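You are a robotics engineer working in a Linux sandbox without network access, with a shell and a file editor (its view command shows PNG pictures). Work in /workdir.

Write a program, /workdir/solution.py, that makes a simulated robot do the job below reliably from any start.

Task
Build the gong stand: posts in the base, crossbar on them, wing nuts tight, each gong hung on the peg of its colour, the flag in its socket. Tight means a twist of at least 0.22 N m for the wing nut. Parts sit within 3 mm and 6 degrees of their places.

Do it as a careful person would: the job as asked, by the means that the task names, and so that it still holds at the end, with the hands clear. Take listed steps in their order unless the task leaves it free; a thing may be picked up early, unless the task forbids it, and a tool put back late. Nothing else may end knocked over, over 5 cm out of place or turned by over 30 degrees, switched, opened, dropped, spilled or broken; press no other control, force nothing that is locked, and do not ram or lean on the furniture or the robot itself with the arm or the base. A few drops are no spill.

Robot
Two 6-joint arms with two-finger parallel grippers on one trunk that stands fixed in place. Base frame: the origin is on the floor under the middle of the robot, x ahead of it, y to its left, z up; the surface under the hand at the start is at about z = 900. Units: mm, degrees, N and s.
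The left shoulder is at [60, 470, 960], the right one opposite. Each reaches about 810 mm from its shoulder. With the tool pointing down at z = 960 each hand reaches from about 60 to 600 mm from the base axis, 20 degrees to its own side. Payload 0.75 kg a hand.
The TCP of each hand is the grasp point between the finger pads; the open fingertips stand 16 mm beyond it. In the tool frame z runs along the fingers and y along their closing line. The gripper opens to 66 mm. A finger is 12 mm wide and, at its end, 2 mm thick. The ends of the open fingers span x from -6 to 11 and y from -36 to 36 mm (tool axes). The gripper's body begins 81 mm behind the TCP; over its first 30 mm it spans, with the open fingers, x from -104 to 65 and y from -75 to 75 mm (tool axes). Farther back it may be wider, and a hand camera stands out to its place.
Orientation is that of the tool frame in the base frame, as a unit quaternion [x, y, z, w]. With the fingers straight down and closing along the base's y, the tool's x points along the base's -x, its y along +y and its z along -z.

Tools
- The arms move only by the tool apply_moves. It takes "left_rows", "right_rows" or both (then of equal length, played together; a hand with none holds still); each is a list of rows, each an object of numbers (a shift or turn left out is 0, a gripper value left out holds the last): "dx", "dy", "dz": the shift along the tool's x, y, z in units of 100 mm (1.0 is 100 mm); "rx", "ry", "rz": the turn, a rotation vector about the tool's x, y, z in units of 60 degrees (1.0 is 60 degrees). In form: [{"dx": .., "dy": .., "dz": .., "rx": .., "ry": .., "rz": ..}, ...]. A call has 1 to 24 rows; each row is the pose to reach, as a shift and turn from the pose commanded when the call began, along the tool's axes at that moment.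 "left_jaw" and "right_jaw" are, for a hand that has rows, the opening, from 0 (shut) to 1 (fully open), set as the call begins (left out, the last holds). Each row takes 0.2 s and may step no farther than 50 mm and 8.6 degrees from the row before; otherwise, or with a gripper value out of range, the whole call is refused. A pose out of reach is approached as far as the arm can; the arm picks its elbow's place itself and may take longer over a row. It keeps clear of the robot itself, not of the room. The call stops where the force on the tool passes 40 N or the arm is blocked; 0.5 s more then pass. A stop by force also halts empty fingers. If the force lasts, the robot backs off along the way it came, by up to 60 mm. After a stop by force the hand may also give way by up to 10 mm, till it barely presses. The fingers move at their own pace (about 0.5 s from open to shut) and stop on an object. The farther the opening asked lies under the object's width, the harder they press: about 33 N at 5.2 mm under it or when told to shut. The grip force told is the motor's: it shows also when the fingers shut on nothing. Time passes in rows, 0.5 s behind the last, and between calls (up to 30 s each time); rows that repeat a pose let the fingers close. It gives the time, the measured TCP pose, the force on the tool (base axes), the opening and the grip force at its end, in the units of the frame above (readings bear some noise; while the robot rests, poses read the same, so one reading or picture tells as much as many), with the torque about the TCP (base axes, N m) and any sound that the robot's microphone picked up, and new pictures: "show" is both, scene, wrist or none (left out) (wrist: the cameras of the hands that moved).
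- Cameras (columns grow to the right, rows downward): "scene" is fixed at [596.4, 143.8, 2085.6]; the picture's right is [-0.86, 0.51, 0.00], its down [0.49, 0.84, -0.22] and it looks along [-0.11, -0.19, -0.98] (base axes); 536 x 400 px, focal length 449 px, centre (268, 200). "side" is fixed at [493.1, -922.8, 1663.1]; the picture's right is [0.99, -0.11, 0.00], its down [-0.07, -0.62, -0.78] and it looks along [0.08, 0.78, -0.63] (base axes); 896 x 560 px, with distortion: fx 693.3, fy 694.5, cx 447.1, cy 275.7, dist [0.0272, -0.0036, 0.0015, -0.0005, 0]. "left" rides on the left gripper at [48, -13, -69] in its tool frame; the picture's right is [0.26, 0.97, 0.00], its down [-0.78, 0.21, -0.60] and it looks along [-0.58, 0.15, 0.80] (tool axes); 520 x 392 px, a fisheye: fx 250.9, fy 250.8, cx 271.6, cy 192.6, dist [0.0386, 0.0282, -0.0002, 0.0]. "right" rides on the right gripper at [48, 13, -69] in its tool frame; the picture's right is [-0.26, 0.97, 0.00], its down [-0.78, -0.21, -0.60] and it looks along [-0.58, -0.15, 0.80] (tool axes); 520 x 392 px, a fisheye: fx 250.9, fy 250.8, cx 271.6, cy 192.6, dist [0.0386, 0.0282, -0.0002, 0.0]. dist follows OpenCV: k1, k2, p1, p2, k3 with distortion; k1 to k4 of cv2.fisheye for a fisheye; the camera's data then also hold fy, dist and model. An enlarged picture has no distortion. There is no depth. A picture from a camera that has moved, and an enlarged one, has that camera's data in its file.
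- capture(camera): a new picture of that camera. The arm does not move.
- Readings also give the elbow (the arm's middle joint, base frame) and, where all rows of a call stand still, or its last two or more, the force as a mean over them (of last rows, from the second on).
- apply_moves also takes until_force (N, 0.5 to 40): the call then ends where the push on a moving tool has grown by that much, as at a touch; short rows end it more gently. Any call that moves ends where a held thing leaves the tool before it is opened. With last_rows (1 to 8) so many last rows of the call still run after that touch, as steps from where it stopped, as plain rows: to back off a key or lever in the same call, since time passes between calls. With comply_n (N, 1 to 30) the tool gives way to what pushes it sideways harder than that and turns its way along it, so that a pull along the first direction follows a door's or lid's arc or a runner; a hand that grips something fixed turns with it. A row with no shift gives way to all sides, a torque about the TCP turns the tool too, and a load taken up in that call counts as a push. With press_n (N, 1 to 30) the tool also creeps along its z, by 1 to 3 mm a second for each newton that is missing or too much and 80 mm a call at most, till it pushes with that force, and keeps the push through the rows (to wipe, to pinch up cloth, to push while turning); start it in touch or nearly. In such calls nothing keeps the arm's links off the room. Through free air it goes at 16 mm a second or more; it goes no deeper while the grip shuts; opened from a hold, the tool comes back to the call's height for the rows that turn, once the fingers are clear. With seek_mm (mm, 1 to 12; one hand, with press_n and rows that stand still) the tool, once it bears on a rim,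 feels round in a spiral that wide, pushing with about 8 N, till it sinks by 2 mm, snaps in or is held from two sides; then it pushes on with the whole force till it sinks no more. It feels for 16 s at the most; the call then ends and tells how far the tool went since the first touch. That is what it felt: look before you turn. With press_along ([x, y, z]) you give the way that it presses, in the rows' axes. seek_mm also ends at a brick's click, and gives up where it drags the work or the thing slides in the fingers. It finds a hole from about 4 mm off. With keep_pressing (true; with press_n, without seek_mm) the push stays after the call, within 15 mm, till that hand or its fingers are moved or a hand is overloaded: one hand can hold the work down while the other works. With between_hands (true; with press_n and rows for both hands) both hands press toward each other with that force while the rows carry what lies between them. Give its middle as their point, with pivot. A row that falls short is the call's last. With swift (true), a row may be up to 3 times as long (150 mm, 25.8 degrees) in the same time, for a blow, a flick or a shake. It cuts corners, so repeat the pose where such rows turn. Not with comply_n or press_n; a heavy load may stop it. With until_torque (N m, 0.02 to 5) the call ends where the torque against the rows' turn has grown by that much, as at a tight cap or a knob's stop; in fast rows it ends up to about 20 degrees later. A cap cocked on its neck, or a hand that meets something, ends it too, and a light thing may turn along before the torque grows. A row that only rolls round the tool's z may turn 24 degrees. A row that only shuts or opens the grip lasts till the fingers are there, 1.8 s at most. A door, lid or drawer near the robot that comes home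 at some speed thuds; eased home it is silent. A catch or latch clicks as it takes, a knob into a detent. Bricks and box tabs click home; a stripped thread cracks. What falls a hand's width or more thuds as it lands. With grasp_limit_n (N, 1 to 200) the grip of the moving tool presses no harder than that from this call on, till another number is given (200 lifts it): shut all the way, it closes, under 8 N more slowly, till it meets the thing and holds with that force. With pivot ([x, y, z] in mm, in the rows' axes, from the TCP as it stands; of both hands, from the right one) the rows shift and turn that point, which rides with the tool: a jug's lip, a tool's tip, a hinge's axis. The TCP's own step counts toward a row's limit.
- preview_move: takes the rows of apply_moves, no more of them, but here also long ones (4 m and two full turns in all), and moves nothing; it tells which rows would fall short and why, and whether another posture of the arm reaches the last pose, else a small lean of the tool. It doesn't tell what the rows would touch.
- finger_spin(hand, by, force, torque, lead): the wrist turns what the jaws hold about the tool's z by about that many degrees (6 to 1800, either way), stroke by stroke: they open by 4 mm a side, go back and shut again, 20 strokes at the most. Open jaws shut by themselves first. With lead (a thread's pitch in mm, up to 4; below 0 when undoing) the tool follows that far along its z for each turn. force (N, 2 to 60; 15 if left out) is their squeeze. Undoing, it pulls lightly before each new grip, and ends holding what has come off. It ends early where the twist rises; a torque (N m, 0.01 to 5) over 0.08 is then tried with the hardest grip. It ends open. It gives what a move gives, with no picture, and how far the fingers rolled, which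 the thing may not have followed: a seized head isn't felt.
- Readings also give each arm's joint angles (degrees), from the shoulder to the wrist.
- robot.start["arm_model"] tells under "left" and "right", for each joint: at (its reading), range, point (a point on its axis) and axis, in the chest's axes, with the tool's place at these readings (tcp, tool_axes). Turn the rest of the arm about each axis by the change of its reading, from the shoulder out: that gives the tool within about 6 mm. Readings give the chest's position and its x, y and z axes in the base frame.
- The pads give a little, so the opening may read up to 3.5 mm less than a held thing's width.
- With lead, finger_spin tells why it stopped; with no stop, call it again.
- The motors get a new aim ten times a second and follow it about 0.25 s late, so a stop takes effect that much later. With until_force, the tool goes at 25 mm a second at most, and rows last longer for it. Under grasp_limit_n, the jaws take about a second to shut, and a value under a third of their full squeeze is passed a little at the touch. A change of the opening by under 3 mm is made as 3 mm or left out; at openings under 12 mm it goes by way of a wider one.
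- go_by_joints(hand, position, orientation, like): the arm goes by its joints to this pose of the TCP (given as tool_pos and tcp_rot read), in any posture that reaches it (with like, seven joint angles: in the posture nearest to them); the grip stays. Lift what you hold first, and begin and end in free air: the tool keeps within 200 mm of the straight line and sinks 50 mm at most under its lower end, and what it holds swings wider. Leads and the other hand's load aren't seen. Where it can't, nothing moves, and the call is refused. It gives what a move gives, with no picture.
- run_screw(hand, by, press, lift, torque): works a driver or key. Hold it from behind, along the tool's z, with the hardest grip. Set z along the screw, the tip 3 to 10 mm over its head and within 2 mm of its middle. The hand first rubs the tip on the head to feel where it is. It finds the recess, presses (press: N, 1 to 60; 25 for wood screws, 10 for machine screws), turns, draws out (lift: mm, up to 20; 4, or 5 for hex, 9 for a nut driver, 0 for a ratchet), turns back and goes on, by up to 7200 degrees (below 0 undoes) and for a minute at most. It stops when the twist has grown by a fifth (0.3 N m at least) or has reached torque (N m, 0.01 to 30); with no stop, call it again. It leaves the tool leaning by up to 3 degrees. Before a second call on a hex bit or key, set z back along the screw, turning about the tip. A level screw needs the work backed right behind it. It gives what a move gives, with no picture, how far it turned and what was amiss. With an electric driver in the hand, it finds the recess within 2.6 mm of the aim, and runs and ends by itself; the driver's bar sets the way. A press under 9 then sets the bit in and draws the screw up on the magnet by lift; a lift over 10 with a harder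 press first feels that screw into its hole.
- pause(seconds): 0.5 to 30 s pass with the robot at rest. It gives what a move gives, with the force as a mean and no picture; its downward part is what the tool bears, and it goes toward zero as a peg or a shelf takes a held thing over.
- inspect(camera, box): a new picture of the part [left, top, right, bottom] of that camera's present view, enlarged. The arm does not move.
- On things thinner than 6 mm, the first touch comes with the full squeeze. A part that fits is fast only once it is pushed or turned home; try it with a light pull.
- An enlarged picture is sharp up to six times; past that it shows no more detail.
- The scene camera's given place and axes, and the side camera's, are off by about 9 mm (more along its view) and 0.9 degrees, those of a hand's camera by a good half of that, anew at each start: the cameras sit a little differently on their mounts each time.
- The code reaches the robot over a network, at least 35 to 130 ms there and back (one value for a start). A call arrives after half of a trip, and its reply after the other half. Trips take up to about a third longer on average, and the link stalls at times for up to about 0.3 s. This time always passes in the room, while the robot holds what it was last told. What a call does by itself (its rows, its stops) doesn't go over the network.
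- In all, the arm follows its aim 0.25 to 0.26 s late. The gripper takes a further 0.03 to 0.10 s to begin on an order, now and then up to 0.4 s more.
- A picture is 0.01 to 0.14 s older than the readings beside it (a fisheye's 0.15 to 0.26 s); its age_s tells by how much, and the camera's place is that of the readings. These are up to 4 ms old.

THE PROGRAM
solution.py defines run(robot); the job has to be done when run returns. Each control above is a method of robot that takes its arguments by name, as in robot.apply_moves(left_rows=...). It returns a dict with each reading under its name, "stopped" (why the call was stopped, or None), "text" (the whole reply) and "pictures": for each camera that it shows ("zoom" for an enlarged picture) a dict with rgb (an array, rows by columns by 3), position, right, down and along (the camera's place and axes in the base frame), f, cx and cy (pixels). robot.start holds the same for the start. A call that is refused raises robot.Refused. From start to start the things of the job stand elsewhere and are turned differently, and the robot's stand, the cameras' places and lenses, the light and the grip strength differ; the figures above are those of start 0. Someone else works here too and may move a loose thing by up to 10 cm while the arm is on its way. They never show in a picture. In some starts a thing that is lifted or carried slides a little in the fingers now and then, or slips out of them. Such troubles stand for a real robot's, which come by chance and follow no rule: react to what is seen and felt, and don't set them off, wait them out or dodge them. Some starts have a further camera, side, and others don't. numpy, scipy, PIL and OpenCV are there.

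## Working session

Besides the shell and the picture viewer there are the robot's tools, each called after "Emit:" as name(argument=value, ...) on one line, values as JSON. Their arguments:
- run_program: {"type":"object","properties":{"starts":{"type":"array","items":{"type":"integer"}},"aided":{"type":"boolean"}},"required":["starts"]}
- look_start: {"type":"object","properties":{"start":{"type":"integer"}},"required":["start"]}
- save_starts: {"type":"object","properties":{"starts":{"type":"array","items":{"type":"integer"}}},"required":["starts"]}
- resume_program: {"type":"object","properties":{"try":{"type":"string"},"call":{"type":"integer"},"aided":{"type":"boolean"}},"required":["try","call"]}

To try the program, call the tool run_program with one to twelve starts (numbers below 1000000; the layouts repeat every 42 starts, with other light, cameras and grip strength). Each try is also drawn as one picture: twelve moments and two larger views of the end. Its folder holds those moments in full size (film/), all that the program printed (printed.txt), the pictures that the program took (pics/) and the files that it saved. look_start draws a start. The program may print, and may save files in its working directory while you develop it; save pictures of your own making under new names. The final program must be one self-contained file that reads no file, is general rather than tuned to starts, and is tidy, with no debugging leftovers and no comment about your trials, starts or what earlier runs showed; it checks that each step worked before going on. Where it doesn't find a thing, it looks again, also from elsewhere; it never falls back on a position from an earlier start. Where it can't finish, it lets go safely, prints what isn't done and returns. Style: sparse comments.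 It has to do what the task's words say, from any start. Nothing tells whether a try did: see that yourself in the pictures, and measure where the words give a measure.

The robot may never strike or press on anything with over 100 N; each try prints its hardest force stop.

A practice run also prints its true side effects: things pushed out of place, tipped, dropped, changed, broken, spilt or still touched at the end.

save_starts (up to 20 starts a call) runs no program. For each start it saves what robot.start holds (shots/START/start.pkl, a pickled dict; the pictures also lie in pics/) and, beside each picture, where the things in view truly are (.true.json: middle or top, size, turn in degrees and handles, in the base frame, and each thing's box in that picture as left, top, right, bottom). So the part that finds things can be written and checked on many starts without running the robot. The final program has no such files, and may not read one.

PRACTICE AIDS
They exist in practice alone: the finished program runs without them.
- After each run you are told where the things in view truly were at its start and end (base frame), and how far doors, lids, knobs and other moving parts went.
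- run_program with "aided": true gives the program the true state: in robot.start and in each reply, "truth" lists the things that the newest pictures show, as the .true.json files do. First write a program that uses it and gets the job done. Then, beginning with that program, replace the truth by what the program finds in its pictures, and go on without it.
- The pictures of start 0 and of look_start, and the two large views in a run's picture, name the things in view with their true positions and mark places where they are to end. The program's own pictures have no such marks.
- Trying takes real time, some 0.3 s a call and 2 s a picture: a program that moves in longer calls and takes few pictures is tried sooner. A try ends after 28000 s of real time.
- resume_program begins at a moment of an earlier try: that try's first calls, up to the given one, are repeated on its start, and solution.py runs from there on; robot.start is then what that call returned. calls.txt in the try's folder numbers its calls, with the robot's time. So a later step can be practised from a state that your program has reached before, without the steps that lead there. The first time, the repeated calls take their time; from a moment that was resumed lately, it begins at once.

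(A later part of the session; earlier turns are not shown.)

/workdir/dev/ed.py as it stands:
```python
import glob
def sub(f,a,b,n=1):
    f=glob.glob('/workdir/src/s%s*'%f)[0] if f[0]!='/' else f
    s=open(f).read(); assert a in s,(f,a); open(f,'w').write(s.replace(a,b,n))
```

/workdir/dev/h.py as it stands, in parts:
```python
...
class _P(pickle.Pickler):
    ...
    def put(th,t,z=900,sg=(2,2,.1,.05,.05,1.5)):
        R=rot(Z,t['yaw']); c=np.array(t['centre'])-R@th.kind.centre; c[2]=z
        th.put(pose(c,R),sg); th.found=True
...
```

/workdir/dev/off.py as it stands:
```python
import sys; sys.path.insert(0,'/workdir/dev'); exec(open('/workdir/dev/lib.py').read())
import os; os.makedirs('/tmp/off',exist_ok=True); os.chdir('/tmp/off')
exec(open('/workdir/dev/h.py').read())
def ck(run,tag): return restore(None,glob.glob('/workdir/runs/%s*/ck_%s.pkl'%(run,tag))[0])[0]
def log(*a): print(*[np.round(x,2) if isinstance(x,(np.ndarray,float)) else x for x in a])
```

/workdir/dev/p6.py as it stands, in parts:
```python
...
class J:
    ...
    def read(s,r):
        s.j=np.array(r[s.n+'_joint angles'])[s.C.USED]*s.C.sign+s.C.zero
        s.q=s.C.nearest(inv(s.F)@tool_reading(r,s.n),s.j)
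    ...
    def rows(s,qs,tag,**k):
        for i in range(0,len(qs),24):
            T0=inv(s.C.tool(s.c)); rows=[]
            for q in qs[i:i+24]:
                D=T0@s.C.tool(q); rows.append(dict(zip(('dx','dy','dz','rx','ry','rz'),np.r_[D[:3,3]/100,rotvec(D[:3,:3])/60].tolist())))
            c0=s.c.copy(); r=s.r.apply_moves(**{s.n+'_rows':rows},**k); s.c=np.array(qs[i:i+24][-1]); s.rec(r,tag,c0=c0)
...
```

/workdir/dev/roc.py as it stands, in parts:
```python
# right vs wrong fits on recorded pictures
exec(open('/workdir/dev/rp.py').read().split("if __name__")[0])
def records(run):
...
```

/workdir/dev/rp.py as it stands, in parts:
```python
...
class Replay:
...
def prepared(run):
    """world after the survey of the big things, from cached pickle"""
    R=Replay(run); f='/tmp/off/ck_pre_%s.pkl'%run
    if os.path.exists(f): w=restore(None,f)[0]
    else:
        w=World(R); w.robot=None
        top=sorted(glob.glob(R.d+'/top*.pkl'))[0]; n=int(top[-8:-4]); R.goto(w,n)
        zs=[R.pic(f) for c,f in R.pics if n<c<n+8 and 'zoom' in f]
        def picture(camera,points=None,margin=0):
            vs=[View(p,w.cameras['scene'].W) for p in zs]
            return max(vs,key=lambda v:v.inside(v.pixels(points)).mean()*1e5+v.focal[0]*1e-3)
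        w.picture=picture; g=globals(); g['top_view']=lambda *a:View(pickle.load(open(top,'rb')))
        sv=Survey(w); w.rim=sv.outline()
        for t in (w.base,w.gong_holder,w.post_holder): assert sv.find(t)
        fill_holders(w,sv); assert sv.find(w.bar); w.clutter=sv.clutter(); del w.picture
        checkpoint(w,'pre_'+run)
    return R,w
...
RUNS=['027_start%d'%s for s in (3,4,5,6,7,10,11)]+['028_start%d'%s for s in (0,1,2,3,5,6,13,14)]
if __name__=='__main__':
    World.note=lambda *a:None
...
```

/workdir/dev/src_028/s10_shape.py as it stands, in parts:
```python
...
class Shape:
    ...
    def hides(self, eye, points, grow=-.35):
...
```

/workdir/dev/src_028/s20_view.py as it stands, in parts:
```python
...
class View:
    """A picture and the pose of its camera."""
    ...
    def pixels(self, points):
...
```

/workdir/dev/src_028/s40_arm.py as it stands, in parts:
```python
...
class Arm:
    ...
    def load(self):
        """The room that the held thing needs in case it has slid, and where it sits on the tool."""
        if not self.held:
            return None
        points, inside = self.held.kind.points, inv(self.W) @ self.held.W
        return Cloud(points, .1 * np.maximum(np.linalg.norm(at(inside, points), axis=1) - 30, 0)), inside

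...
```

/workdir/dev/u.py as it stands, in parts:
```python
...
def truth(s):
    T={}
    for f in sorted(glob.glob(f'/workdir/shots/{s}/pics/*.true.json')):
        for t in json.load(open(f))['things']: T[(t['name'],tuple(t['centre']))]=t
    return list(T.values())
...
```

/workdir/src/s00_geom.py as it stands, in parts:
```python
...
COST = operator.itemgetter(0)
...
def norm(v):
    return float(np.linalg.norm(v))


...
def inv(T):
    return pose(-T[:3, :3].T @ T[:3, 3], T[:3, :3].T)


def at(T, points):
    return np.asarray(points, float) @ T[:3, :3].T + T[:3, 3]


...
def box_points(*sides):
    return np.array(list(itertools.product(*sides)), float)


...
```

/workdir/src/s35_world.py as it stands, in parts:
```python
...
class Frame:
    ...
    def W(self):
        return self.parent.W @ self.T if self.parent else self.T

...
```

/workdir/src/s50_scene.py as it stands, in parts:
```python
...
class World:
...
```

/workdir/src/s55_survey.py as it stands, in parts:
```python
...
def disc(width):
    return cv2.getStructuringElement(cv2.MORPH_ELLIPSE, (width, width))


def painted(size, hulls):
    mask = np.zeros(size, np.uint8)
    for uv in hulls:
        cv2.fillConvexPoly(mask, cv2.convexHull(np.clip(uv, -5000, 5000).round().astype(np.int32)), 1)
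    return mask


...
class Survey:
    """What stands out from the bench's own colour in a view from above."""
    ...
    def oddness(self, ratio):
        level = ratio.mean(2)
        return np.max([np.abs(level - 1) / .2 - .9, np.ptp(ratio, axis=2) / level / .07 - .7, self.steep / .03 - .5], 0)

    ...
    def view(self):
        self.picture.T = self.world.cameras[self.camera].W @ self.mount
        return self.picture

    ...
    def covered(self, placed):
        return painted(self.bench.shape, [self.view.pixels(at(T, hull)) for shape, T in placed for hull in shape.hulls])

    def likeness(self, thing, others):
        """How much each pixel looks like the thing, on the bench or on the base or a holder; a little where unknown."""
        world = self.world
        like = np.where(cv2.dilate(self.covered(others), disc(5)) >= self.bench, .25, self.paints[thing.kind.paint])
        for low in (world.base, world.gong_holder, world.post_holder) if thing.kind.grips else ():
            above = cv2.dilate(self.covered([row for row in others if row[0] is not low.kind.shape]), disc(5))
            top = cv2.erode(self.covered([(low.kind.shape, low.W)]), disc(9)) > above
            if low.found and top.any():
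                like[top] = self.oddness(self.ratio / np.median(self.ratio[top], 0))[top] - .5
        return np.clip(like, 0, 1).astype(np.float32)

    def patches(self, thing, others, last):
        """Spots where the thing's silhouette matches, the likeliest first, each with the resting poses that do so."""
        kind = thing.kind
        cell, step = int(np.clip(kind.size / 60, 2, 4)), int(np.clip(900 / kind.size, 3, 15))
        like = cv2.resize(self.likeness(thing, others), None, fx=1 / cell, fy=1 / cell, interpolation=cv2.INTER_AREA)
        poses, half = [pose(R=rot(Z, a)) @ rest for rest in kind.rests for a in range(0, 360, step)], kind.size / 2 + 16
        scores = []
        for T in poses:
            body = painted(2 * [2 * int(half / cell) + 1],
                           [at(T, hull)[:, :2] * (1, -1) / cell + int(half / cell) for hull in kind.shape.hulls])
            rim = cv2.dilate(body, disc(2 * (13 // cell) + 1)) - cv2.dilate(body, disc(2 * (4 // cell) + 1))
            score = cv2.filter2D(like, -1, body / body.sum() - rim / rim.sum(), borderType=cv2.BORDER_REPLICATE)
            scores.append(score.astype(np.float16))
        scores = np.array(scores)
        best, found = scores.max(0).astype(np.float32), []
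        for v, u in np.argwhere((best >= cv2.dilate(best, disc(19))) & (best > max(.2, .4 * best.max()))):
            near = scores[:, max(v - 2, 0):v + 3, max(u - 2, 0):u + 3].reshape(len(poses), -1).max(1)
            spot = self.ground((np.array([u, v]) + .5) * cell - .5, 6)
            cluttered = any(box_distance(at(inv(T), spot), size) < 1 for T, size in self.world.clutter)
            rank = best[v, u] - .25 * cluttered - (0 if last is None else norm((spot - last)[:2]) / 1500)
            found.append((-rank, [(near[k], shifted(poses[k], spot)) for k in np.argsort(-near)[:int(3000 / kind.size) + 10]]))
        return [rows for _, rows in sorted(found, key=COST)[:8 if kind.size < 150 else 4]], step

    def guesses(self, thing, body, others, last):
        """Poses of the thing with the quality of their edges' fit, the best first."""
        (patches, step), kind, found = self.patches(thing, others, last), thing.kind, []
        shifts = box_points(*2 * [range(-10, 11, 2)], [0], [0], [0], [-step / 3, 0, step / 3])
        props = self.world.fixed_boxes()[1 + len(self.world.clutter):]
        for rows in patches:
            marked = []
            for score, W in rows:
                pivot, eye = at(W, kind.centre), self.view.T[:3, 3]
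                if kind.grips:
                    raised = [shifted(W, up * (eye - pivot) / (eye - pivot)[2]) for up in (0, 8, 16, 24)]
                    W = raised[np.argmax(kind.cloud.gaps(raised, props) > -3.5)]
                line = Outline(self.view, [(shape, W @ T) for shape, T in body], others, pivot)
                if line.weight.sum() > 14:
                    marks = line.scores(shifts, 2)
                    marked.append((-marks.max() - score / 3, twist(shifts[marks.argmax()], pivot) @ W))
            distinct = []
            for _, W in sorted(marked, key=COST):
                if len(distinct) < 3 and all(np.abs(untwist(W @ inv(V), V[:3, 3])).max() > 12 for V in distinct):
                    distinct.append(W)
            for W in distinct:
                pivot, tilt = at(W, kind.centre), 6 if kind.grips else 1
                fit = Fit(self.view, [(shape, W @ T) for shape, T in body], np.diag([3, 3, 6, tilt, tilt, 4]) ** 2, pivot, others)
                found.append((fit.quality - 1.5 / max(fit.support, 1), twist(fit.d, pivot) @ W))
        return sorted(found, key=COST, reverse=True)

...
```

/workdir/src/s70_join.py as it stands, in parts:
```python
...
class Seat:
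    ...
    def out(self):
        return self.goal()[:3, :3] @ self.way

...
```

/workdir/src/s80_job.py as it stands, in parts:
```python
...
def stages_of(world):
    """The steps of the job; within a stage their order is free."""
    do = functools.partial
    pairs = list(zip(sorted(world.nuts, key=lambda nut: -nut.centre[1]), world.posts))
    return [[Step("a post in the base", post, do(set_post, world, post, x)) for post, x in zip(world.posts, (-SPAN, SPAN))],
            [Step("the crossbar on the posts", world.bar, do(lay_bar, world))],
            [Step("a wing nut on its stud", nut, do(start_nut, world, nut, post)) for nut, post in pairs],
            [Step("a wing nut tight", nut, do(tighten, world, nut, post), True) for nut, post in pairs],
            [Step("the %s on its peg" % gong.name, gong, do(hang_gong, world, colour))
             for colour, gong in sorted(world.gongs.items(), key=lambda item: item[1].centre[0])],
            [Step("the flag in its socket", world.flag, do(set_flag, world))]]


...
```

```bash
cd /workdir/dev; cat > /tmp/e4.py <<'EOF'
from ed import sub
sub('55','''            above = cv2.dilate(self.covered([row for row in others if row[0] is not low.kind.shape]), disc(5))
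            top = cv2.erode(self.covered([(low.kind.shape, low.W)]), disc(9)) > above
            if low.found and top.any():
                like[top] = self.oddness(self.ratio / np.median(self.ratio[top], 0))[top] - .5
''','''            plate, *raised = (self.view.pixels(at(low.W, hull)) for hull in low.kind.shape.hulls)
            above = painted(like.shape, raised) | self.covered([row for row in others if row[0] is not low.kind.shape])
            top = cv2.erode(painted(like.shape, [plate]), disc(9)) > cv2.dilate(above, disc(5))
            if low.found and top.any():
                odd = self.oddness(self.ratio / np.median(self.ratio[top], 0)).astype(np.float32) - .5
                like[top] = np.minimum(cv2.morphologyEx(odd, cv2.MORPH_OPEN, disc(11)), .8)[top]
''')
sub('55','''[:8 if kind.size < 150 else 4]], step''','''[:int(1000 / kind.size) + 1]], step''')
sub('55','''        for rows in patches:
            marked = []
''','''        for rows in patches:
            if found and max(map(COST, found)) > .55:
                break
            eye, spot = self.view.T[:3, 3], at(rows[0][1], kind.centre)
            around = spot + box_points(*2 * [np.linspace(-.5, .5, 9) * (kind.size + 30)], [0])
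            marked, screens = [], [(shape, T) for shape, T in others if shape.hides(at(inv(T), eye), at(inv(T), around), 5).any()]
''')
sub('55','''                pivot, eye = at(W, kind.centre), self.view.T[:3, 3]
''','''                pivot = at(W, kind.centre)
''')
sub('55','''for shape, T in body], others, pivot)
                if line''','''for shape, T in body], screens, pivot)
                if line''')
sub('55','''** 2, pivot, others)
                found''','''** 2, pivot, screens)
                found''')
EOF
PYTHONPATH=. python3 /tmp/e4.py
cat > t2.py <<'EOF'
exec(open('/workdir/dev/rp.py').read().split("if __name__")[0])
World.note=lambda *a:None; log=lambda *a:None
runs=RUNS+['029_start%d'%s for s in (8,9,12,15,16,17,18,19)]
for run in runs[int(sys.argv[1])::2]:
    R,w=prepared(run); top=sorted(glob.glob(R.d+'/top*.pkl'))[0]
    top_view=lambda *a:View(pickle.load(open(top,'rb'))); w.robot=None
    sv=Survey(w); sv.mount=inv(w.whole['scene'].told)@sv.picture.told
    T=truth(int(run.split('start')[1])); tn=[np.array(t['centre']) for t in T if t['name']=='wing nut']; off=w.base.centre-[t['centre'] for t in T if 'base' in t['name']][0]; out=[]
    for n in w.nuts:
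        t0=time.time(); others=w.screens('scene'); P,_=sv.patches(n,others,None)
        ranks=[[k for k,rows in enumerate(P) if norm((at(rows[0][1],n.kind.centre)-off-p)[:2])<20][:1] for p in tn]
        G=sv.guesses(n,[(n.kind.shape,np.eye(4))],others,None); q,W=G[0]; err=lambda W:min(norm((at(W,n.kind.centre)-off-p)[:2]) for p in tn)
        out.append('ranks %s q %.2f err %.0f up %.1f false %.2f %.0fs'%(ranks,q,err(W),W[2,2],max([0]+[q for q,W in G if err(W)>20]),time.time()-t0))
        n.put(W,6*[1]); n.found=True
    print(run,*out,sep=' | ',flush=True)
EOF
export OMP_NUM_THREADS=1 OPENBLAS_NUM_THREADS=1; (timeout 570 python3 t2.py 0 > /tmp/k0.txt 2>&1 &  timeout 570 python3 t2.py 1 > /tmp/k1.txt 2>&1; wait); cat /tmp/k0.txt /tmp/k1.txt
```

```text
027_start3 | ranks [[1], [0]] q 0.59 err 1 up 0.0 false 0.00 4s | ranks [[0], []] q 0.59 err 2 up -0.0 false 0.00 4s
027_start5 | ranks [[1], [0]] q 0.57 err 2 up -0.0 false 0.00 4s | ranks [[], [0]] q 0.54 err 4 up 0.0 false 0.36 8s
027_start7 | ranks [[0], [2]] q 0.64 err 1 up 0.0 false 0.00 4s | ranks [[], [1]] q 0.64 err 1 up 0.0 false 0.17 4s
027_start11 | ranks [[4], [5]] q 0.55 err 1 up -0.0 false 0.25 5s | ranks [[4], []] q 0.53 err 2 up 0.0 false 0.28 9s
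028_start1 | ranks [[4], [2]] q 0.52 err 5 up -0.0 false 0.22 8s | ranks [[], [2]] q 0.48 err 6 up 0.0 false 0.22 8s
028_start3 | ranks [[1], [0]] q 0.59 err 0 up 0.0 false 0.00 4s | ranks [[0], []] q 0.59 err 2 up -0.0 false 0.00 4s
028_start6 | ranks [[3], [0]] q 0.56 err 3 up 0.0 false 0.00 4s | ranks [[2], []] q 0.52 err 3 up -0.0 false 0.28 9s
028_start14 | ranks [[0], [1]] q 0.63 err 1 up 0.0 false 0.00 5s | ranks [[], [0]] q 0.59 err 2 up -0.0 false 0.00 4s
029_start9 | ranks [[1], [0]] q 0.58 err 1 up -0.0 false 0.00 5s | ranks [[0], []] q 0.59 err 1 up -0.0 false 0.00 4s
029_start15 | ranks [[5], [1]] q 0.59 err 1 up 0.0 false 0.30 5s | ranks [[], [1]] q 0.55 err 1 up 0.0 false 0.34 8s
029_start17 | ranks [[5], [1]] q 0.60 err 0 up 0.0 false 0.21 5s | ranks [[], [1]] q 0.51 err 1 up 0.0 false 0.28 9s
029_start19 | ranks [[0], [2]] q 0.57 err 5 up -0.0 false 0.00 4s | ranks [[], [1]] q 0.48 err 4 up 0.0 false 0.28 8s
027_start4 | ranks [[0], [1]] q 0.56 err 4 up 0.0 false 0.00 4s | ranks [[], [0]] q 0.64 err 2 up -0.0 false 0.00 4s
027_start6 | ranks [[3], [0]] q 0.57 err 3 up 0.0 false 0.00 5s | ranks [[2], []] q 0.52 err 3 up -0.0 false 0.27 9s
027_start10 | ranks [[2], [3]] q 0.61 err 1 up 0.0 false 0.21 5s | ranks [[], [2]] q 0.58 err 2 up 0.0 false 0.21 5s
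028_start0 | ranks [[1], [0]] q 0.55 err 1 up 0.0 false 0.34 8s | ranks [[], [0]] q 0.55 err 0 up 0.0 false 0.32 8s
028_start2 | ranks [[12], [20]] q 0.55 err 2 up 0.0 false 0.36 9s | ranks [[], [19]] q 0.54 err 2 up 0.0 false 0.35 8s
028_start5 | ranks [[1], [0]] q 0.56 err 2 up -0.0 false 0.00 4s | ranks [[], [0]] q 0.55 err 4 up -0.0 false 0.34 9s
028_start13 | ranks [[4], [0]] q 0.60 err 2 up 0.0 false 0.00 5s | ranks [[3], []] q 0.56 err 2 up -0.0 false 0.00 5s
029_start8 | ranks [[1], [0]] q 0.65 err 2 up 0.0 false 0.00 4s | ranks [[0], []] q 0.62 err 2 up 0.0 false 0.00 4s
029_start12 | ranks [[5], [0]] q 0.59 err 0 up -0.0 false 0.00 5s | ranks [[4], []] q 0.59 err 2 up 0.0 false 0.21 5s
029_start16 | ranks [[0], [2]] q 0.54 err 4 up 0.0 false 0.24 9s | ranks [[], [1]] q 0.47 err 4 up 0.0 false 0.22 9s
029_start18 | ranks [[5], [7]] q 0.58 err 4 up -0.0 false 0.08 5s | ranks [[], [6]] q 0.60 err 2 up 0.0 false 0.30 5s
```

```bash
cd /workdir/runs; grep -v '  fit' 029_start15/log.txt | awk '/STEP 9/{n=1} n' | cut -c1-190 | head -40; echo; grep -v '  fit' 029_start16/log.txt | awk '/STEP 13/{n=1} n' | cut -c1-190 | head -30; grep -e FORCED -e STOP -e SOUND 029_start1[56]/log.txt | cut -c1-200
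```

```text
[764 1334/1445] STEP 9 the red gong on its peg
[764 1334/1446] plan 0.7s red gong ('left', 6.6, array([ 0. ,  0.7, -0.7]), array([  0., -11.,  61.])) ('left', 11.2, array([ 0. ,  0.7, -0.7]), array([  0., -11.,  61.]))
[784 1364/1465] closed left red gong 19.0 20
[786 1366/1469] plan 0.4s red gong ('left', 0.0, array([-0. ,  0.7, -0.7]), array([  0., -14.,  62.])) ('left', 14.9, array([-0. ,  0.7, -0.7]), array([  0., -14.,  62.]))
[790 1383/1484] FORCED DROP red gong [ 473.  158. 1082.]
[793 1387/1486] TROUBLE Slipped the red gong slipped from the left hand send<_send2<_send4<play<travel<go<enter<hang_gong<attempt<attempt 
[793 1387/1486] STEP 9 the red gong on its peg
[794 1388/1487] TROUBLE NoWay the way is out of the left arm's reach path_through<line<let_go<shed<attempt<attempt 
[794 1388/1487] STEP 9 the red gong on its peg
[797 1400/1493] TROUBLE NoWay the left arm was held up: [-24.  12. -19.  20.  15.  -3.] travel<park<clear_view<refind<attempt<attempt 
[797 1400/1493] STEP 10 the yellow gong on its peg
[797 1400/1494] plan 0.4s yellow gong ('left', 7.2, array([ 0. ,  0.5, -0.9]), array([ 0., -2., 76.])) ('left', 4.0, array([ 0. ,  0.5, -0.9]), array([ 0., -2., 76.]))
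[800 1408/1498] TROUBLE NoWay the left arm was held up: [-9.  4.  0.  3. 13.  7.] travel<go<reach_for<pick<bring<fetch<hang_gong<attempt<attempt 
[800 1408/1498] STEP 10 the yellow gong on its peg
[800 1408/1498] plan 0.3s yellow gong ('left', 6.8, array([ 0. ,  0.5, -0.9]), array([ 0., -2., 76.])) ('left', 3.8, array([ 0. ,  0.5, -0.9]), array([ 0., -2., 76.]))
[803 1414/1502] TROUBLE NoWay the left arm was held up: [-9.  4.  0.  2. 14.  7.] travel<go<reach_for<pick<bring<fetch<hang_gong<attempt<attempt 
[803 1414/1502] STEP 10 the yellow gong on its peg
[803 1414/1502] plan 0.3s yellow gong ('left', 6.8, array([ 0. ,  0.5, -0.9]), array([ 0., -2., 76.])) ('left', 3.8, array([ 0. ,  0.5, -0.9]), array([ 0., -2., 76.]))
[806 1421/1506] TROUBLE NoWay the left arm was held up: [-9.  4.  1.  3. 13.  7.] travel<go<reach_for<pick<bring<fetch<hang_gong<attempt<attempt 
[806 1421/1506] STEP 11 the green gong on its peg
[806 1421/1506] plan 0.4s green gong ('left', 2.6, array([ 0.,  0., -1.]), array([ 0.,  4., 64.])) ('right', 5.2, array([ 0., -1., -0.]), array([ 0., 11., 40.]))
[809 1430/1511] TROUBLE NoWay the left arm was held up: [-11.   7.   0.  10.  10.   2.] travel<go<reach_for<pick<bring<fetch<hang_gong<attempt<attempt 
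[809 1430/1511] STEP 11 the green gong on its peg
[809 1430/1512] plan 0.4s green gong ('left', 2.4, array([ 0.,  0., -1.]), array([ 0.,  4., 64.])) ('right', 5.2, array([ 0., -1., -0.]), array([ 0., 11., 40.]))
[812 1439/1519] TROUBLE NoWay the left arm was held up: [-11.   7.   1.  10.  10.   2.] travel<go<reach_for<pick<bring<fetch<hang_gong<attempt<attempt 
[812 1439/1519] STEP 11 the green gong on its peg
[812 1439/1519] plan 0.4s green gong ('left', 2.4, array([ 0.,  0., -1.]), array([ 0.,  4., 64.])) ('right', 5.2, array([ 0., -1., -0.]), array([ 0., 11., 40.]))
[815 1448/1526] TROUBLE NoWay the left arm was held up: [-11.   6.   1.  10.  10.   2.] travel<go<reach_for<pick<bring<fetch<hang_gong<attempt<attempt 
[815 1448/1526] STEP 12 the orange gong on its peg
[815 1448/1526] plan 0.4s orange gong ('left', 12.8, array([ 0. ,  0.7, -0.7]), array([ 0., -5., 71.])) ('left', 3.5, array([ 0. ,  0.7, -0.7]), array([ 0., -5., 71.]))
[822 1481/1544] TROUBLE NoWay the left arm was held up: [  -8.    3.   -6. -163.   68.  176.] travel<go<reach_for<pick<bring<fetch<hang_gong<attempt<attempt 
[822 1481/1544] STEP 12 the orange gong on its peg
[822 1481/1545] plan 0.4s orange gong ('left', 12.3, array([ 0. ,  0.7, -0.7]), array([ 0., -5., 71.])) ('left', 4.0, array([ 0. ,  0.7, -0.7]), array([ 0., -5., 71.]))
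[829 1514/1563] TROUBLE NoWay the left arm was held up: [  -8.    3.   -5. -163.   68.  176.] travel<go<reach_for<pick<bring<fetch<hang_gong<attempt<attempt 
[829 1514/1563] STEP 12 the orange gong on its peg
[829 1514/1563] plan 0.4s orange gong ('left', 12.3, array([ 0. ,  0.7, -0.7]), array([ 0., -5., 71.])) ('left', 4.0, array([ 0. ,  0.7, -0.7]), array([ 0., -5., 71.]))
[836 1548/1580] TROUBLE NoWay the left arm was held up: [  -8.    3.   -5. -163.   68.  176.] travel<go<reach_for<pick<bring<fetch<hang_gong<attempt<attempt 
[836 1548/1580] STEP 9 the red gong on its peg
[838 1556/1584] TROUBLE NoWay the left arm was held up: [-24.  11. -19.  19.  15.  -3.] travel<park<clear_view<refind<attempt<attempt 
[838 1556/1584] STEP 9 the red gong on its peg

[1049 1763/1883] STEP 13 the flag in its socket
[1049 1763/1886] plan 2.7s flag ('right', 3.6, array([ 0.5,  0.5, -0.7]), array([-8., -8., 37.])) ('right', 65.7, array([ 0.5,  0.5, -0.7]), array([-8., -8., 37.]))
[1053 1776/1895] TROUBLE Lost the flag is not where it was thought to be reach_for<pick<bring<fetch<set_flag<attempt<attempt 
[1053 1776/1895] STEP 13 the flag in its socket
[1056 1784/1900] TROUBLE NoWay the left arm was held up: [-48.  23.   1. -42. -95. -73.] travel<park<clear_view<refind<attempt<attempt 
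[1056 1784/1900] STEP 13 the flag in its socket
[1056 1784/1903] plan 2.7s flag ('right', 3.1, array([ 0.5,  0.5, -0.7]), array([-8., -8., 37.])) ('right', 65.7, array([ 0.5,  0.5, -0.7]), array([-8., -8., 37.]))
[1059 1789/1907] TROUBLE Lost the flag is not where it was thought to be reach_for<pick<bring<fetch<set_flag<attempt<attempt 
[1059 1789/1907] STEP 13 the flag in its socket
[1061 1798/1913] TROUBLE NoWay the left arm was held up: [ -49.   23.   -3. -138. -103.   25.] travel<park<clear_view<refind<attempt<attempt 
[1061 1798/1913] STEP 13 the flag in its socket
[1061 1798/1916] plan 3.1s flag ('right', 3.1, array([ 0.5,  0.5, -0.7]), array([-8., -8., 37.])) ('right', 65.7, array([ 0.5,  0.5, -0.7]), array([-8., -8., 37.]))
[1064 1804/1921] TROUBLE Lost the flag is not where it was thought to be reach_for<pick<bring<fetch<set_flag<attempt<attempt 
[1064 1804/1921] STEP 13 the flag in its socket
[1067 1813/1927] TROUBLE NoWay the left arm was held up: [ -45.   51.  -64.  -97. -107.  -44.] travel<park<clear_view<refind<attempt<attempt 
[1067 1813/1927] STEP 13 the flag in its socket
[1067 1813/1930] plan 2.9s flag ('right', 3.1, array([ 0.5,  0.5, -0.7]), array([-8., -8., 37.])) ('right', 65.7, array([ 0.5,  0.5, -0.7]), array([-8., -8., 37.]))
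[1070 1819/1934] TROUBLE Lost the flag is not where it was thought to be reach_for<pick<bring<fetch<set_flag<attempt<attempt 
[1070 1819/1934] STEP 13 the flag in its socket
[1073 1827/1939] TROUBLE NoWay the left arm was held up: [  -8.   59.  -91. -114. -185.  -94.] travel<park<clear_view<refind<attempt<attempt 
[1073 1827/1939] STEP 13 the flag in its socket
[1073 1827/1941] plan 2.8s flag ('right', 3.1, array([ 0.5,  0.5, -0.7]), array([-8., -8., 37.])) ('right', 65.7, array([ 0.5,  0.5, -0.7]), array([-8., -8., 37.]))
[1076 1833/1945] TROUBLE Lost the flag is not where it was thought to be reach_for<pick<bring<fetch<set_flag<attempt<attempt 
029_start15/log.txt:[166 350/377] STOP apply_moves stopped in row 9 (right hand): the held thing left the tool; the commanded pose is now the measured one
029_start15/log.txt:[506 916/991] STOP apply_moves stopped in row 4 (left hand): the torque grew by the amount asked; the commanded pose is now the measured one
029_start15/log.txt:[632 1146/1259] STOP apply_moves stopped in row 3 (right hand): the torque grew by the amount asked; the commanded pose is now the measured one
029_start15/log.txt:[703 1254/1366] FORCED DROP white gong [372. 339. 975.]
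029_start15/log.txt:[790 1383/1484] FORCED DROP red gong [ 473.  158. 1082.]
029_start16/log.txt:[522 908/1006] STOP apply_moves stopped in row 20 (left hand): the torque grew by the amount asked; the commanded pose is now the measured one
029_start16/log.txt:[693 1190/1325] STOP apply_moves stopped in row 23 (right hand): the torque grew by the amount asked; the commanded pose is now the measured one
029_start16/log.txt:[754 1284/1415] FORCED DROP white gong [426. 342. 974.]
029_start16/log.txt:[813 1401/1514] STOP apply_moves stopped in row 4 (right hand): the force on the tool passed its limit at 50 N (the readings are from after the stop); the commanded pose is now the
```

```bash
cd /workdir/runs; awk '$1>=788 && $1<=800 {printf "%s %s aim", $1,$2; for(i=3;i<=8;i++) printf " %.0f",$i; printf " | q"; for(i=9;i<=14;i++) printf " %.0f",$i; print ""}' 029_start15/moves.txt; sed -n 789,798p 029_start15/calls.txt | cut -c1-200; ls 029_start15 | grep -v '^f0' | head -30; echo;  grep -v '  fit' 029_start16/log.txt | awk -F'[[ ]' '$2>=800 && $2<=850' | cut -c1-190; awk '$1>=808 && $1<=830 {printf "%s %s aim", $1,$2; for(i=3;i<=8;i++) printf " %.0f",$i; printf " | q"; for(i=9;i<=14;i++) printf " %.0f",$i; print ""}' 029_start16/moves.txt; grep -rn "short" /workdir/runs/00*/printed.txt /workdir/runs/01*/printed.txt /workdir/runs/0*/log.txt 2>/dev/null | cut -c1-400 | head -5
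```

```text
790 1 aim -74 45 39 46 54 102 | q -36 5 102 176 -8 -1
791 1 aim -74 45 39 46 54 102 | q -36 5 102 176 -8 -2
792 1 aim -74 45 39 46 54 102 | q -36 5 102 176 -8 -1
794 1 aim -74 45 39 46 54 102 | q -36 5 102 176 -8 -1
797 1 aim 25 -15 95 0 95 -1 | q 1 -2 77 20 110 -3
798 1 aim 25 -15 95 0 95 -1 | q 2 -2 77 19 110 -3
799 1 aim -33 3 102 9 44 -16 | q -42 8 101 12 57 -9
800 1 aim -33 2 102 9 44 -16 | q -42 8 102 11 57 -8
789 1378.5 s apply_moves
790 1382.9 s apply_moves
791 1384.3 s apply_moves
792 1385.8 s apply_moves
793 1386.6 s apply_moves
794 1388.3 s apply_moves
795 1389.8 s apply_moves
796 1395.3 s apply_moves
797 1399.5 s apply_moves
798 1401.5 s apply_moves
calls.txt
ck_0.pkl
ck_1.pkl
ck_2.pkl
ck_3.pkl
ck_4.pkl
ck_5.pkl
ck_6.pkl
ck_7.pkl
ck_8.pkl
ck_9.pkl
film
film.png
fits.pkl
log.txt
moves.txt
pics
printed.txt
solution.py
top0020.jpg
top0020.pkl
top0184.jpg
top0184.pkl
top0728.jpg
top0728.pkl

[805 1379/1493] closed left red gong 19.0 20
[807 1381/1496] plan 0.4s red gong ('left', 0.0, array([-0. ,  0.9, -0.5]), array([ -0., -11.,  57.])) ('left', 8.3, array([-0. ,  0.9, -0.5]), array([ -0., -11.,  57.]))
[813 1401/1514] STOP apply_moves stopped in row 4 (right hand): the force on the tool passed its limit at 50 N (the readings are from after the stop); the commanded pose is now the measured 
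[815 1413/1523] seat watch  [-27.9   5.6  -3.8] [-0.2  0.1 -0.3] doubt 1.2
[820 1417/1528] seat hover (18, 1.5) [-17.7   1.5   0.9] [-2.5  3.3 -0.5] doubt 0.5
[831 1426/1538] seat hover (14.5,) [-15.    0.6  -1.9] [-0.9  0.6 -0.5] doubt 0.4
[834 1428/1541] seat touched  [-0.8 -0.4  0.1] [-2.2  3.2 -0.7] doubt 0.4
[838 1433/1544] seat hover (0, 0.7, array([-0. , -0. , -3.2])) [ 0.7  0.5 -3.3] [ 0.3 -0.2 -0.4] doubt 0.4
[842 1436/1549] seat release  [ 0.6  0.4 -3.3] [ 2.3 -3.4 -0.4] doubt 0.4
[842 1436/1549] CHECKPOINT 10 call 842 rss 395
[842 1436/1549] STEP 10 the yellow gong on its peg
[842 1436/1549] plan 0.2s yellow gong ('left', 6.9, array([ 0. ,  0.5, -0.9]), array([ 0., -2., 76.])) ('left', 3.7, array([ 0. ,  0.5, -0.9]), array([ 0., -2., 76.]))
810 1 aim -65 40 59 59 60 100 | q -65 40 59 58 60 99
813 -1 aim 18 43 97 20 -84 -70 | q 18 44 98 20 -84 -70
815 -1 aim -25 -15 96 -0 95 0 | q -25 -14 97 0 95 -0
818 1 aim -64 41 56 59 59 101 | q -64 41 58 58 59 100
819 1 aim -64 41 56 59 59 100 | q -64 41 58 59 58 100
820 1 aim -64 41 56 59 59 101 | q -64 41 58 58 59 100
823 1 aim -63 42 55 59 59 101 | q -64 42 57 59 59 100
824 1 aim -64 42 55 59 59 101 | q -63 42 57 58 59 100
825 1 aim -64 41 56 59 59 101 | q -64 42 57 58 59 101
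826 1 aim -64 40 56 59 59 101 | q -64 42 58 59 58 100
827 1 aim -64 42 55 59 59 101 | q -64 42 57 59 59 100
828 1 aim -64 42 55 58 59 101 | q -64 42 57 58 59 100
829 1 aim -64 42 55 58 59 101 | q -64 42 57 58 59 100
830 1 aim -64 42 56 58 59 101 | q -64 42 57 58 59 101
/workdir/runs/003_start0/printed.txt:55:{'stopped': None, 'text': 'left hand would fall short: row 1 (row 1: joint 5 at its end (1 is at the shoulder); short by 345.0 mm and 0.0 degrees; no clear posture reaches the last pose from here)', 'left hand would fall short': 'row 1 (row 1: joint 5 at its end (1 is at the shoulder); short by 345.0 mm and 0.0 degrees; no clear posture reaches the last pose
```

```bash
cd /workdir/runs; grep -rhn "short" 0*/printed.txt 2>/dev/null | grep -v "would fall" | cut -c1-700 | head -6; awk '$2==-1 && $1>=790 {printf "%s %s aim", $1,$2; for(i=3;i<=8;i++) printf " %.0f",$i; printf " | q"; for(i=9;i<=14;i++) printf " %.0f",$i; print ""}' 029_start16/moves.txt | head -30; grep TROUBLE 029_start16/log.txt | head -3 | cut -c1-220;  awk '$2==-1 && $1<=813' 029_start16/moves.txt | tail -3 | cut -c1-130; sed -n 808,816p 029_start16/calls.txt
python3 - <<'EOF'
import numpy as np,glob
for f in sorted(glob.glob('/workdir/runs/02[789]*/moves.txt')):
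    m=np.loadtxt(f); d=np.abs(m[:,2:8]-m[:,8:14]); bad=d.max(1)>6
    cross=sum((np.diff(np.sign(m[m[:,1]==s,12]))!=0).sum() for s in (1,-1))
    print(f.split('/')[3],'crossings',cross,'max',d[~bad].max(0).round(1),'bad',m[bad,0][:5].astype(int))
EOF
```

```text
790 -1 aim 50 28 111 -8 -58 -42 | q 24 17 111 127 19 -175
793 -1 aim -26 -15 96 0 95 0 | q 19 -4 125 101 -46 -102
813 -1 aim 18 43 97 20 -84 -70 | q 18 44 98 20 -84 -70
815 -1 aim -25 -15 96 -0 95 0 | q -25 -14 97 0 95 -0
860 -1 aim 17 16 93 83 64 -41 | q 16 17 95 83 63 -42
901 -1 aim 14 19 109 103 66 -94 | q 14 20 109 103 66 -94
940 -1 aim 12 21 119 118 67 -114 | q 13 22 119 118 67 -115
961 -1 aim -25 -15 95 -1 95 1 | q -26 -14 97 -0 94 0
1003 -1 aim -25 -15 95 -1 95 1 | q -26 -15 96 -1 94 1
1005 -1 aim 23 21 86 -88 -67 -40 | q 22 21 88 -87 -67 -40
1007 -1 aim 28 24 82 -87 -63 -38 | q 27 25 84 -86 -63 -39
1009 -1 aim 30 26 80 -87 -60 -37 | q 30 27 82 -86 -60 -38
1010 -1 aim 30 26 80 -87 -60 -37 | q 30 27 81 -86 -60 -38
1011 -1 aim 30 26 80 -87 -60 -37 | q 30 27 81 -86 -60 -38
1017 -1 aim 26 23 96 90 59 19 | q 26 24 97 90 59 19
1027 -1 aim 26 23 96 90 59 19 | q 26 24 97 91 59 19
1028 -1 aim 18 18 99 86 65 21 | q 18 20 100 86 65 20
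1034 -1 aim 36 22 103 129 43 18 | q 36 22 104 130 43 18
1050 -1 aim 36 22 103 129 43 18 | q 36 23 104 131 43 18
1052 -1 aim 33 26 85 132 -64 97 | q 33 27 86 133 -63 97
1057 -1 aim 33 26 85 132 -64 97 | q 33 27 86 133 -63 97
1058 -1 aim 33 26 86 132 -64 96 | q 33 27 86 133 -63 97
1062 -1 aim 33 26 86 132 -64 96 | q 33 27 87 133 -63 97
1063 -1 aim 34 26 86 132 -64 96 | q 33 27 87 133 -63 96
1068 -1 aim 34 26 86 132 -64 96 | q 33 27 87 133 -63 96
1069 -1 aim 34 26 85 132 -64 96 | q 33 27 87 133 -63 96
1074 -1 aim 34 26 85 132 -64 96 | q 33 27 86 133 -63 96
1075 -1 aim 34 26 85 132 -64 96 | q 33 27 86 133 -63 96
1088 -1 aim -25 -15 95 -1 95 -0 | q -25 -14 97 -0 94 -0
[757 1287/1418] TROUBLE Slipped the white gong slipped from the left hand send<_send2<_send4<play<line<pick<bring<fetch<hang_gong<attempt<attempt 
[786 1343/1463] TROUBLE NoWay the right arm was held up: [ 33.  13.  20.  15. -75. -36.] travel<park<watch<enter<hang_gong<attempt<attempt 
[793 1356/1476] TROUBLE NoWay the right arm was held up: [  44.   10.   29.  101. -141. -102.] travel<park<watch<enter<hang_gong<attempt<attempt 
790 -1 49.715 28.449 110.628 -8.151 -58.151 -41.994 23.678 16.983 110.696 126.938 18.59 -174.984 -0.2 -0.8 1.0 0.0 0.06 -0.06 -1.0
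793 -1 -25.581 -15.491 95.962 0.116 94.989 0.468 18.985 -4.07 124.946 100.607 -45.767 -101.824 2.5 1.0 0.7 0.01 0.02 0.05 -1.0 -1.
813 -1 18.056 43.394 97.093 20.334 -84.306 -70.379 18.056 44.493 97.588 20.423 -84.053 -70.379 0.9 0.7 0.8 -0.02 0.03 0.02 1.0 1.0
808 1387.5 s apply_moves
809 1392.9 s apply_moves
810 1395.4 s apply_moves
811 1395.5 s inspect
812 1401.1 s apply_moves
813 1402.6 s apply_moves
814 1408.3 s apply_moves
815 1413.1 s apply_moves
816 1413.1 s inspect
027_start0 crossings 0 max [0.4 1.  0.1 0.1 0.2 0.1] bad []
027_start1 crossings 0 max [0.5 0.8 0.3 0.1 0.2 0.7] bad []
027_start10 crossings 16 max [0.9 2.9 1.8 1.3 1.1 1.6] bad []
027_start11 crossings 10 max [0.7 2.9 2.9 1.2 1.3 1.6] bad []
027_start2 crossings 0 max [0.5 0.8 0.1 0.1 0.3 0.3] bad []
027_start3 crossings 10 max [0.5 3.  1.8 1.5 0.8 2.5] bad []
027_start4 crossings 10 max [1.1 2.9 2.7 1.8 1.3 1.9] bad []
027_start5 crossings 10 max [0.8 2.9 1.4 1.4 0.8 1.2] bad []
027_start6 crossings 8 max [3.1 3.  4.  1.3 2.  1.9] bad []
027_start7 crossings 14 max [1.8 2.9 2.7 1.7 1.6 1.6] bad []
028_start0 crossings 18 max [1.  2.9 2.  1.4 1.  1.5] bad []
028_start1 crossings 8 max [1.3 2.7 2.1 1.5 1.2 1.6] bad []
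028_start13 crossings 6 max [0.5 2.6 1.5 1.  0.6 0.9] bad []
028_start14 crossings 20 max [1.1 2.8 3.6 2.4 1.5 2.2] bad []
028_start2 crossings 4 max [0.5 1.6 1.4 1.  0.6 1. ] bad []
028_start3 crossings 12 max [0.4 2.7 1.7 1.  0.7 1.8] bad []
028_start5 crossings 16 max [0.8 1.4 1.3 1.  1.  0.8] bad []
028_start6 crossings 16 max [2.7 3.8 3.  2.  2.6 2.4] bad []
029_start12 crossings 4 max [0.7 1.1 1.4 0.7 0.6 0.9] bad []
029_start15 crossings 10 max [1.6 3.4 2.6 4.9 1.2 5.3] bad [790 791 792 794 797]
029_start16 crossings 23 max [1.3 3.1 2.3 1.9 1.2 2.5] bad [ 784  786  790  793 1056]
029_start17 crossings 4 max [0.5 1.7 1.3 1.  0.7 0.6] bad []
029_start18 crossings 6 max [0.7 1.6 1.3 0.7 0.5 0.7] bad []
029_start19 crossings 32 max [1.7 3.5 3.1 1.5 2.1 1.7] bad []
029_start8 crossings 8 max [0.7 2.7 1.7 1.4 0.8 1. ] bad []
029_start9 crossings 8 max [0.8 2.5 2.1 1.1 0.8 1.1] bad []
```

```bash
cd /workdir/runs; grep -v '  fit' 029_start9/log.txt | awk '/STEP 0/{n=1} n' | cut -c1-170 | head -36; echo;  grep -v '  fit' 029_start19/log.txt | grep -v 'seat ' | awk '/STEP .* green/{n=1} n' | cut -c1-170 | head -50; grep -v '  fit' 029_start19/log.txt | grep -B3 -A8 'TROUBLE Lost' | cut -c1-170
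```

```text
[62 171/188] STEP 0 a post in the base
[62 171/192] plan 3.4s post ('right', 12.5, array([ 0.,  1., -0.]), array([ 0., -9., 90.])) ('right', 17.5, array([ 0.,  1., -0.]), array([ 0., -9., 90.]))
[72 201/205] closed right post 15.4 16
[74 203/213] plan 3.9s post ('right', 0.0, array([0., 1., 0.]), array([-0., -8., 91.])) ('right', 15.7, array([0., 1., 0.]), array([-0., -8., 91.]))
[75 203/218] STOP apply_moves stopped in row 22 (right hand): the held thing left the tool; the commanded pose is now the measured one
[75 209/218] TROUBLE Slipped the post slipped from the right hand send<_send2<_send4<play<travel<go<enter<set_post<attempt<attempt 
[75 209/218] STEP 0 a post in the base
[77 212/220] shed 1.7s right None
[91 220/245] find scene post True [513. 131. 961.] [0.  0.1 1. ] 13s
[93 233/248] second_look 3.6s  post False [513. 131. 961.]
[100 241/272] find right post False [ 558.   -9. 1008.] [-0.1 -0.3  1. ] 18s
[102 251/282] find right post False [ 558.   -9. 1008.] [-0.1 -0.3  1. ] 6s
[106 262/306] find left post True [535. -16. 905.] [ 0.1  1.  -0.1] 16s
[108 276/310] second_look 4.8s  post False [535. -16. 905.]
[111 279/326] find right post True [533. -95. 911.] [0.2 1.  0. ] 12s
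[114 292/331] second_look 4.9s  post False [533. -95. 911.]
[118 299/347] find left post True [412. 233. 916.] [ 0.   1.  -0.1] 11s
[120 311/351] second_look 3.6s  post False [412. 233. 916.]
[123 320/360] find right post False [ 558.   -9. 1008.] [-0.1 -0.3  1. ] 3s
[126 327/374] find left post True [537. -16. 902.] [ 0.2  1.  -0. ] 10s
[129 340/379] second_look 4.4s  post False [537. -16. 902.]
[131 343/388] find right post False [ 558.   -9. 1008.] [-0.1 -0.3  1. ] 6s
[134 356/400] find left post False [ 558.   -9. 1008.] [-0.1 -0.3  1. ] 4s
[134 356/400] TROUBLE Trouble the post is nowhere to be seen locate<refind<attempt<attempt 
[134 356/400] STEP 0 a post in the base
[148 374/424] find scene post True [512. 131. 964.] [ 0.2 -0.   1. ] 8s
[150 386/428] second_look 3.8s  post False [512. 131. 964.]
[153 396/441] find right post False [ 558.   -9. 1008.] [-0.1 -0.3  1. ] 7s
[155 407/452] find right post False [ 558.   -9. 1008.] [-0.1 -0.3  1. ] 3s
[159 418/469] find left post True [709. 409. 908.] [0. 1. 0.] 11s
[161 429/473] second_look 3.4s  post False [709. 409. 908.]
[163 434/479] find right post False [ 558.   -9. 1008.] [-0.1 -0.3  1. ] 3s
[167 441/496] find left post True [411. 236. 913.] [0. 1. 0.] 12s
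[170 455/501] second_look 4.9s  post False [411. 236. 913.]
[172 459/508] find right post False [ 558.   -9. 1008.] [-0.1 -0.3  1. ] 4s
[176 466/527] find left post False [ 558.   -9. 1008.] [-0.1 -0.3  1. ] 14s

[877 1560/1674] STEP 11 the green gong on its peg
[877 1560/1675] plan 0.3s green gong ('left', 4.7, array([ 0.,  0., -1.]), array([ 0.,  4., 64.])) ('right', 5.0, array([ 0.,  1., -0.]), array([  0., -11.,  40.]))
[888 1582/1689] closed left green gong 18.7 20
[890 1584/1692] plan 0.3s green gong ('left', 0.0, array([ 0.,  0., -1.]), array([-0.,  4., 65.])) ('right', 5.0, array([ 0., -1., -0.]), array([ 0., 11., 40.]))
[904 1612/1720] closed right green gong 18.7 20
[907 1616/1724] pass_to 31.2s right  green gong None [ 416.  -23. 1081.]
[907 1616/1724] plan 0.2s green gong ('right', 0.0, array([-0., -1., -0.]), array([ 0., 11., 41.])) ('right', 4.0, array([-0., -1., -0.]), array([ 0., 11., 41.]))
[926 1646/1758] TROUBLE Slipped the green gong slipped from the right hand send<_send2<_send4<play<line<settle<hover<enter<hang_gong<attempt<attempt 
[926 1646/1758] STEP 11 the green gong on its peg
[927 1646/1760] STOP apply_moves stopped in row 1 (right hand): the held thing left the tool; the commanded pose is now the measured one
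[927 1647/1760] TROUBLE Slipped the green gong slipped from the right hand send<_send2<_send4<play<travel<go<shed<attempt<attempt 
[927 1647/1760] STEP 11 the green gong on its peg
[929 1650/1763] shed 2.2s right None
[936 1669/1776] second_look 3.7s  green gong False [ 466. -154. 1010.]
[936 1669/1776] is_at 4.5s  green gong crossbar  False [ 452. -159. 1012.] [ 454.  -88. 1033.]
[946 1669/1790] find scene green gong True [ 422. -173.  902.] [0. 1. 0.] 6s
[948 1678/1792] second_look 2.2s  green gong True [ 420. -173.  902.]
[948 1678/1792] locate 15.7s  green gong  None [ 422. -174.  902.]
[948 1678/1792] refind 29.1s  green gong None [ 422. -174.  902.]
[948 1678/1792] plan 0.3s green gong ('right', 42.5, array([ 0. , -1. , -0.3]), array([ 0., 13., 56.])) ('right', 34.4, array([ 0. , -1. , -0.3]), array([ 0., 13., 56.]))
[961 1699/1807] closed right green gong 18.7 20
[963 1701/1809] plan 0.2s green gong ('right', 0.0, array([-0. , -1. , -0.2]), array([ 0., 14., 57.])) ('right', 4.5, array([-0. , -1. , -0.2]), array([ 0., 14., 57.]))
[964 1701/1813] STOP apply_moves stopped in row 15 (right hand): the held thing left the tool; the commanded pose is now the measured one
[964 1706/1813] TROUBLE Slipped the green gong slipped from the right hand send<_send2<_send4<play<travel<go<enter<hang_gong<attempt<attempt 
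[964 1706/1813] STEP 12 the orange gong on its peg
[966 1708/1815] shed 1.7s right None
[966 1708/1815] plan 0.3s orange gong ('left', 5.1, array([ 0. ,  0.3, -1. ]), array([ 0.,  1., 72.])) ('right', 5.1, array([ 0., -1., -0.]), array([ 0., 11., 46.]))
[980 1728/1828] closed left orange gong 19.0 20
[982 1730/1831] plan 0.3s orange gong ('left', 0.0, array([ 0. ,  0.3, -1. ]), array([-0.,  2., 72.])) ('right', 5.1, array([ 0.,  1., -0.]), array([  0., -11.,  46.]))
[996 1766/1866] closed right orange gong 19.0 20
[999 1770/1871] pass_to 39.3s right  orange gong None [ 419. -154. 1021.]
[999 1770/1871] plan 0.3s orange gong ('right', 0.0, array([ 0.,  1., -0.]), array([  0., -11.,  46.])) ('right', 3.9, array([ 0.,  1., -0.]), array([  0., -11.,  46.]))
[1024 1808/1918] CHECKPOINT 11 call 1024 rss 409
[1024 1808/1918] STEP 11 the green gong on its peg
[1038 1826/1941] find scene green gong True [ 383. -109.  902.] [0. 1. 0.] 6s
[1040 1837/1944] second_look 3.5s  green gong True [ 383. -109.  902.]
[1040 1837/1944] locate 15.4s  green gong  None [ 383. -109.  902.]
[1040 1837/1944] refind 25.7s  green gong None [ 383. -109.  902.]
[1040 1837/1944] plan 0.4s green gong ('right', 40.7, array([ 0. , -1. , -0.3]), array([ 0., 13., 56.])) ('right', 34.3, array([ 0. , -1. , -0.3]), array([ 0., 13., 56.])
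[1053 1856/1957] closed right green gong 19.0 20
[1055 1858/1960] plan 0.3s green gong ('right', 0.0, array([ 0. , -1. , -0.3]), array([ 0., 14., 57.])) ('right', 4.5, array([ 0. , -1. , -0.3]), array([ 0., 14., 57.]))
[1087 1904/2011] CHECKPOINT 13 call 1087 rss 409
[1087 1904/2011] STEP 13 the flag in its socket
[1087 1904/2013] plan 2.5s flag ('right', 3.8, array([ 0.2,  0.7, -0.7]), array([ -3., -11.,  37.])) ('right', 3.3, array([ 0.2,  0.7, -0.7]), array([ -3., -11.,  37.]))
[1099 1929/2028] closed right flag 10.6 12
[1101 1931/2033] plan 2.4s flag ('right', 0.0, array([ 0.2,  0.7, -0.7]), array([ -3., -11.,  36.])) ('right', 3.3, array([ 0.2,  0.7, -0.7]), array([ -3., -11.,  36.]))
[1132 1989/2097] look_over 14.0s  None
[465 858/969] pull_tight 6 0.44 16.6 [-2.5   4.2   1.   -0.09  0.17  0.44]
[469 861/973] CHECKPOINT 6 call 469 rss 409
[469 861/973] STEP 6 a wing nut tight
[549 1001/1118] TROUBLE Lost the wing nut is not where it was thought to be see<tighten<attempt<attempt 
[549 1001/1118] STEP 6 a wing nut tight
[556 1026/1133] second_look 3.8s  wing nut True [ 514. -209. 1048.]
[556 1026/1133] is_at 4.6s  wing nut post  True [ 514. -209. 1048.] [ 514. -210.  977.]
[556 1026/1133] refind 15.3s  wing nut None [ 514. -209. 1048.]
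[632 1148/1278] STOP apply_moves stopped in row 20 (right hand): the torque grew by the amount asked; the commanded pose is now the measured one
[638 1161/1291] pull_tight 9 0.38 16.1 [ 0.3  -0.1   8.3  -0.34  0.32  0.38]
[646 1170/1300] STOP apply_moves stopped in row 8 (right hand): the torque grew by the amount asked; the commanded pose is now the measured one
[650 1177/1308] pull_tight 3 0.55 17.8 [-0.4  -1.2   0.2   0.08 -0.11  0.55]
```

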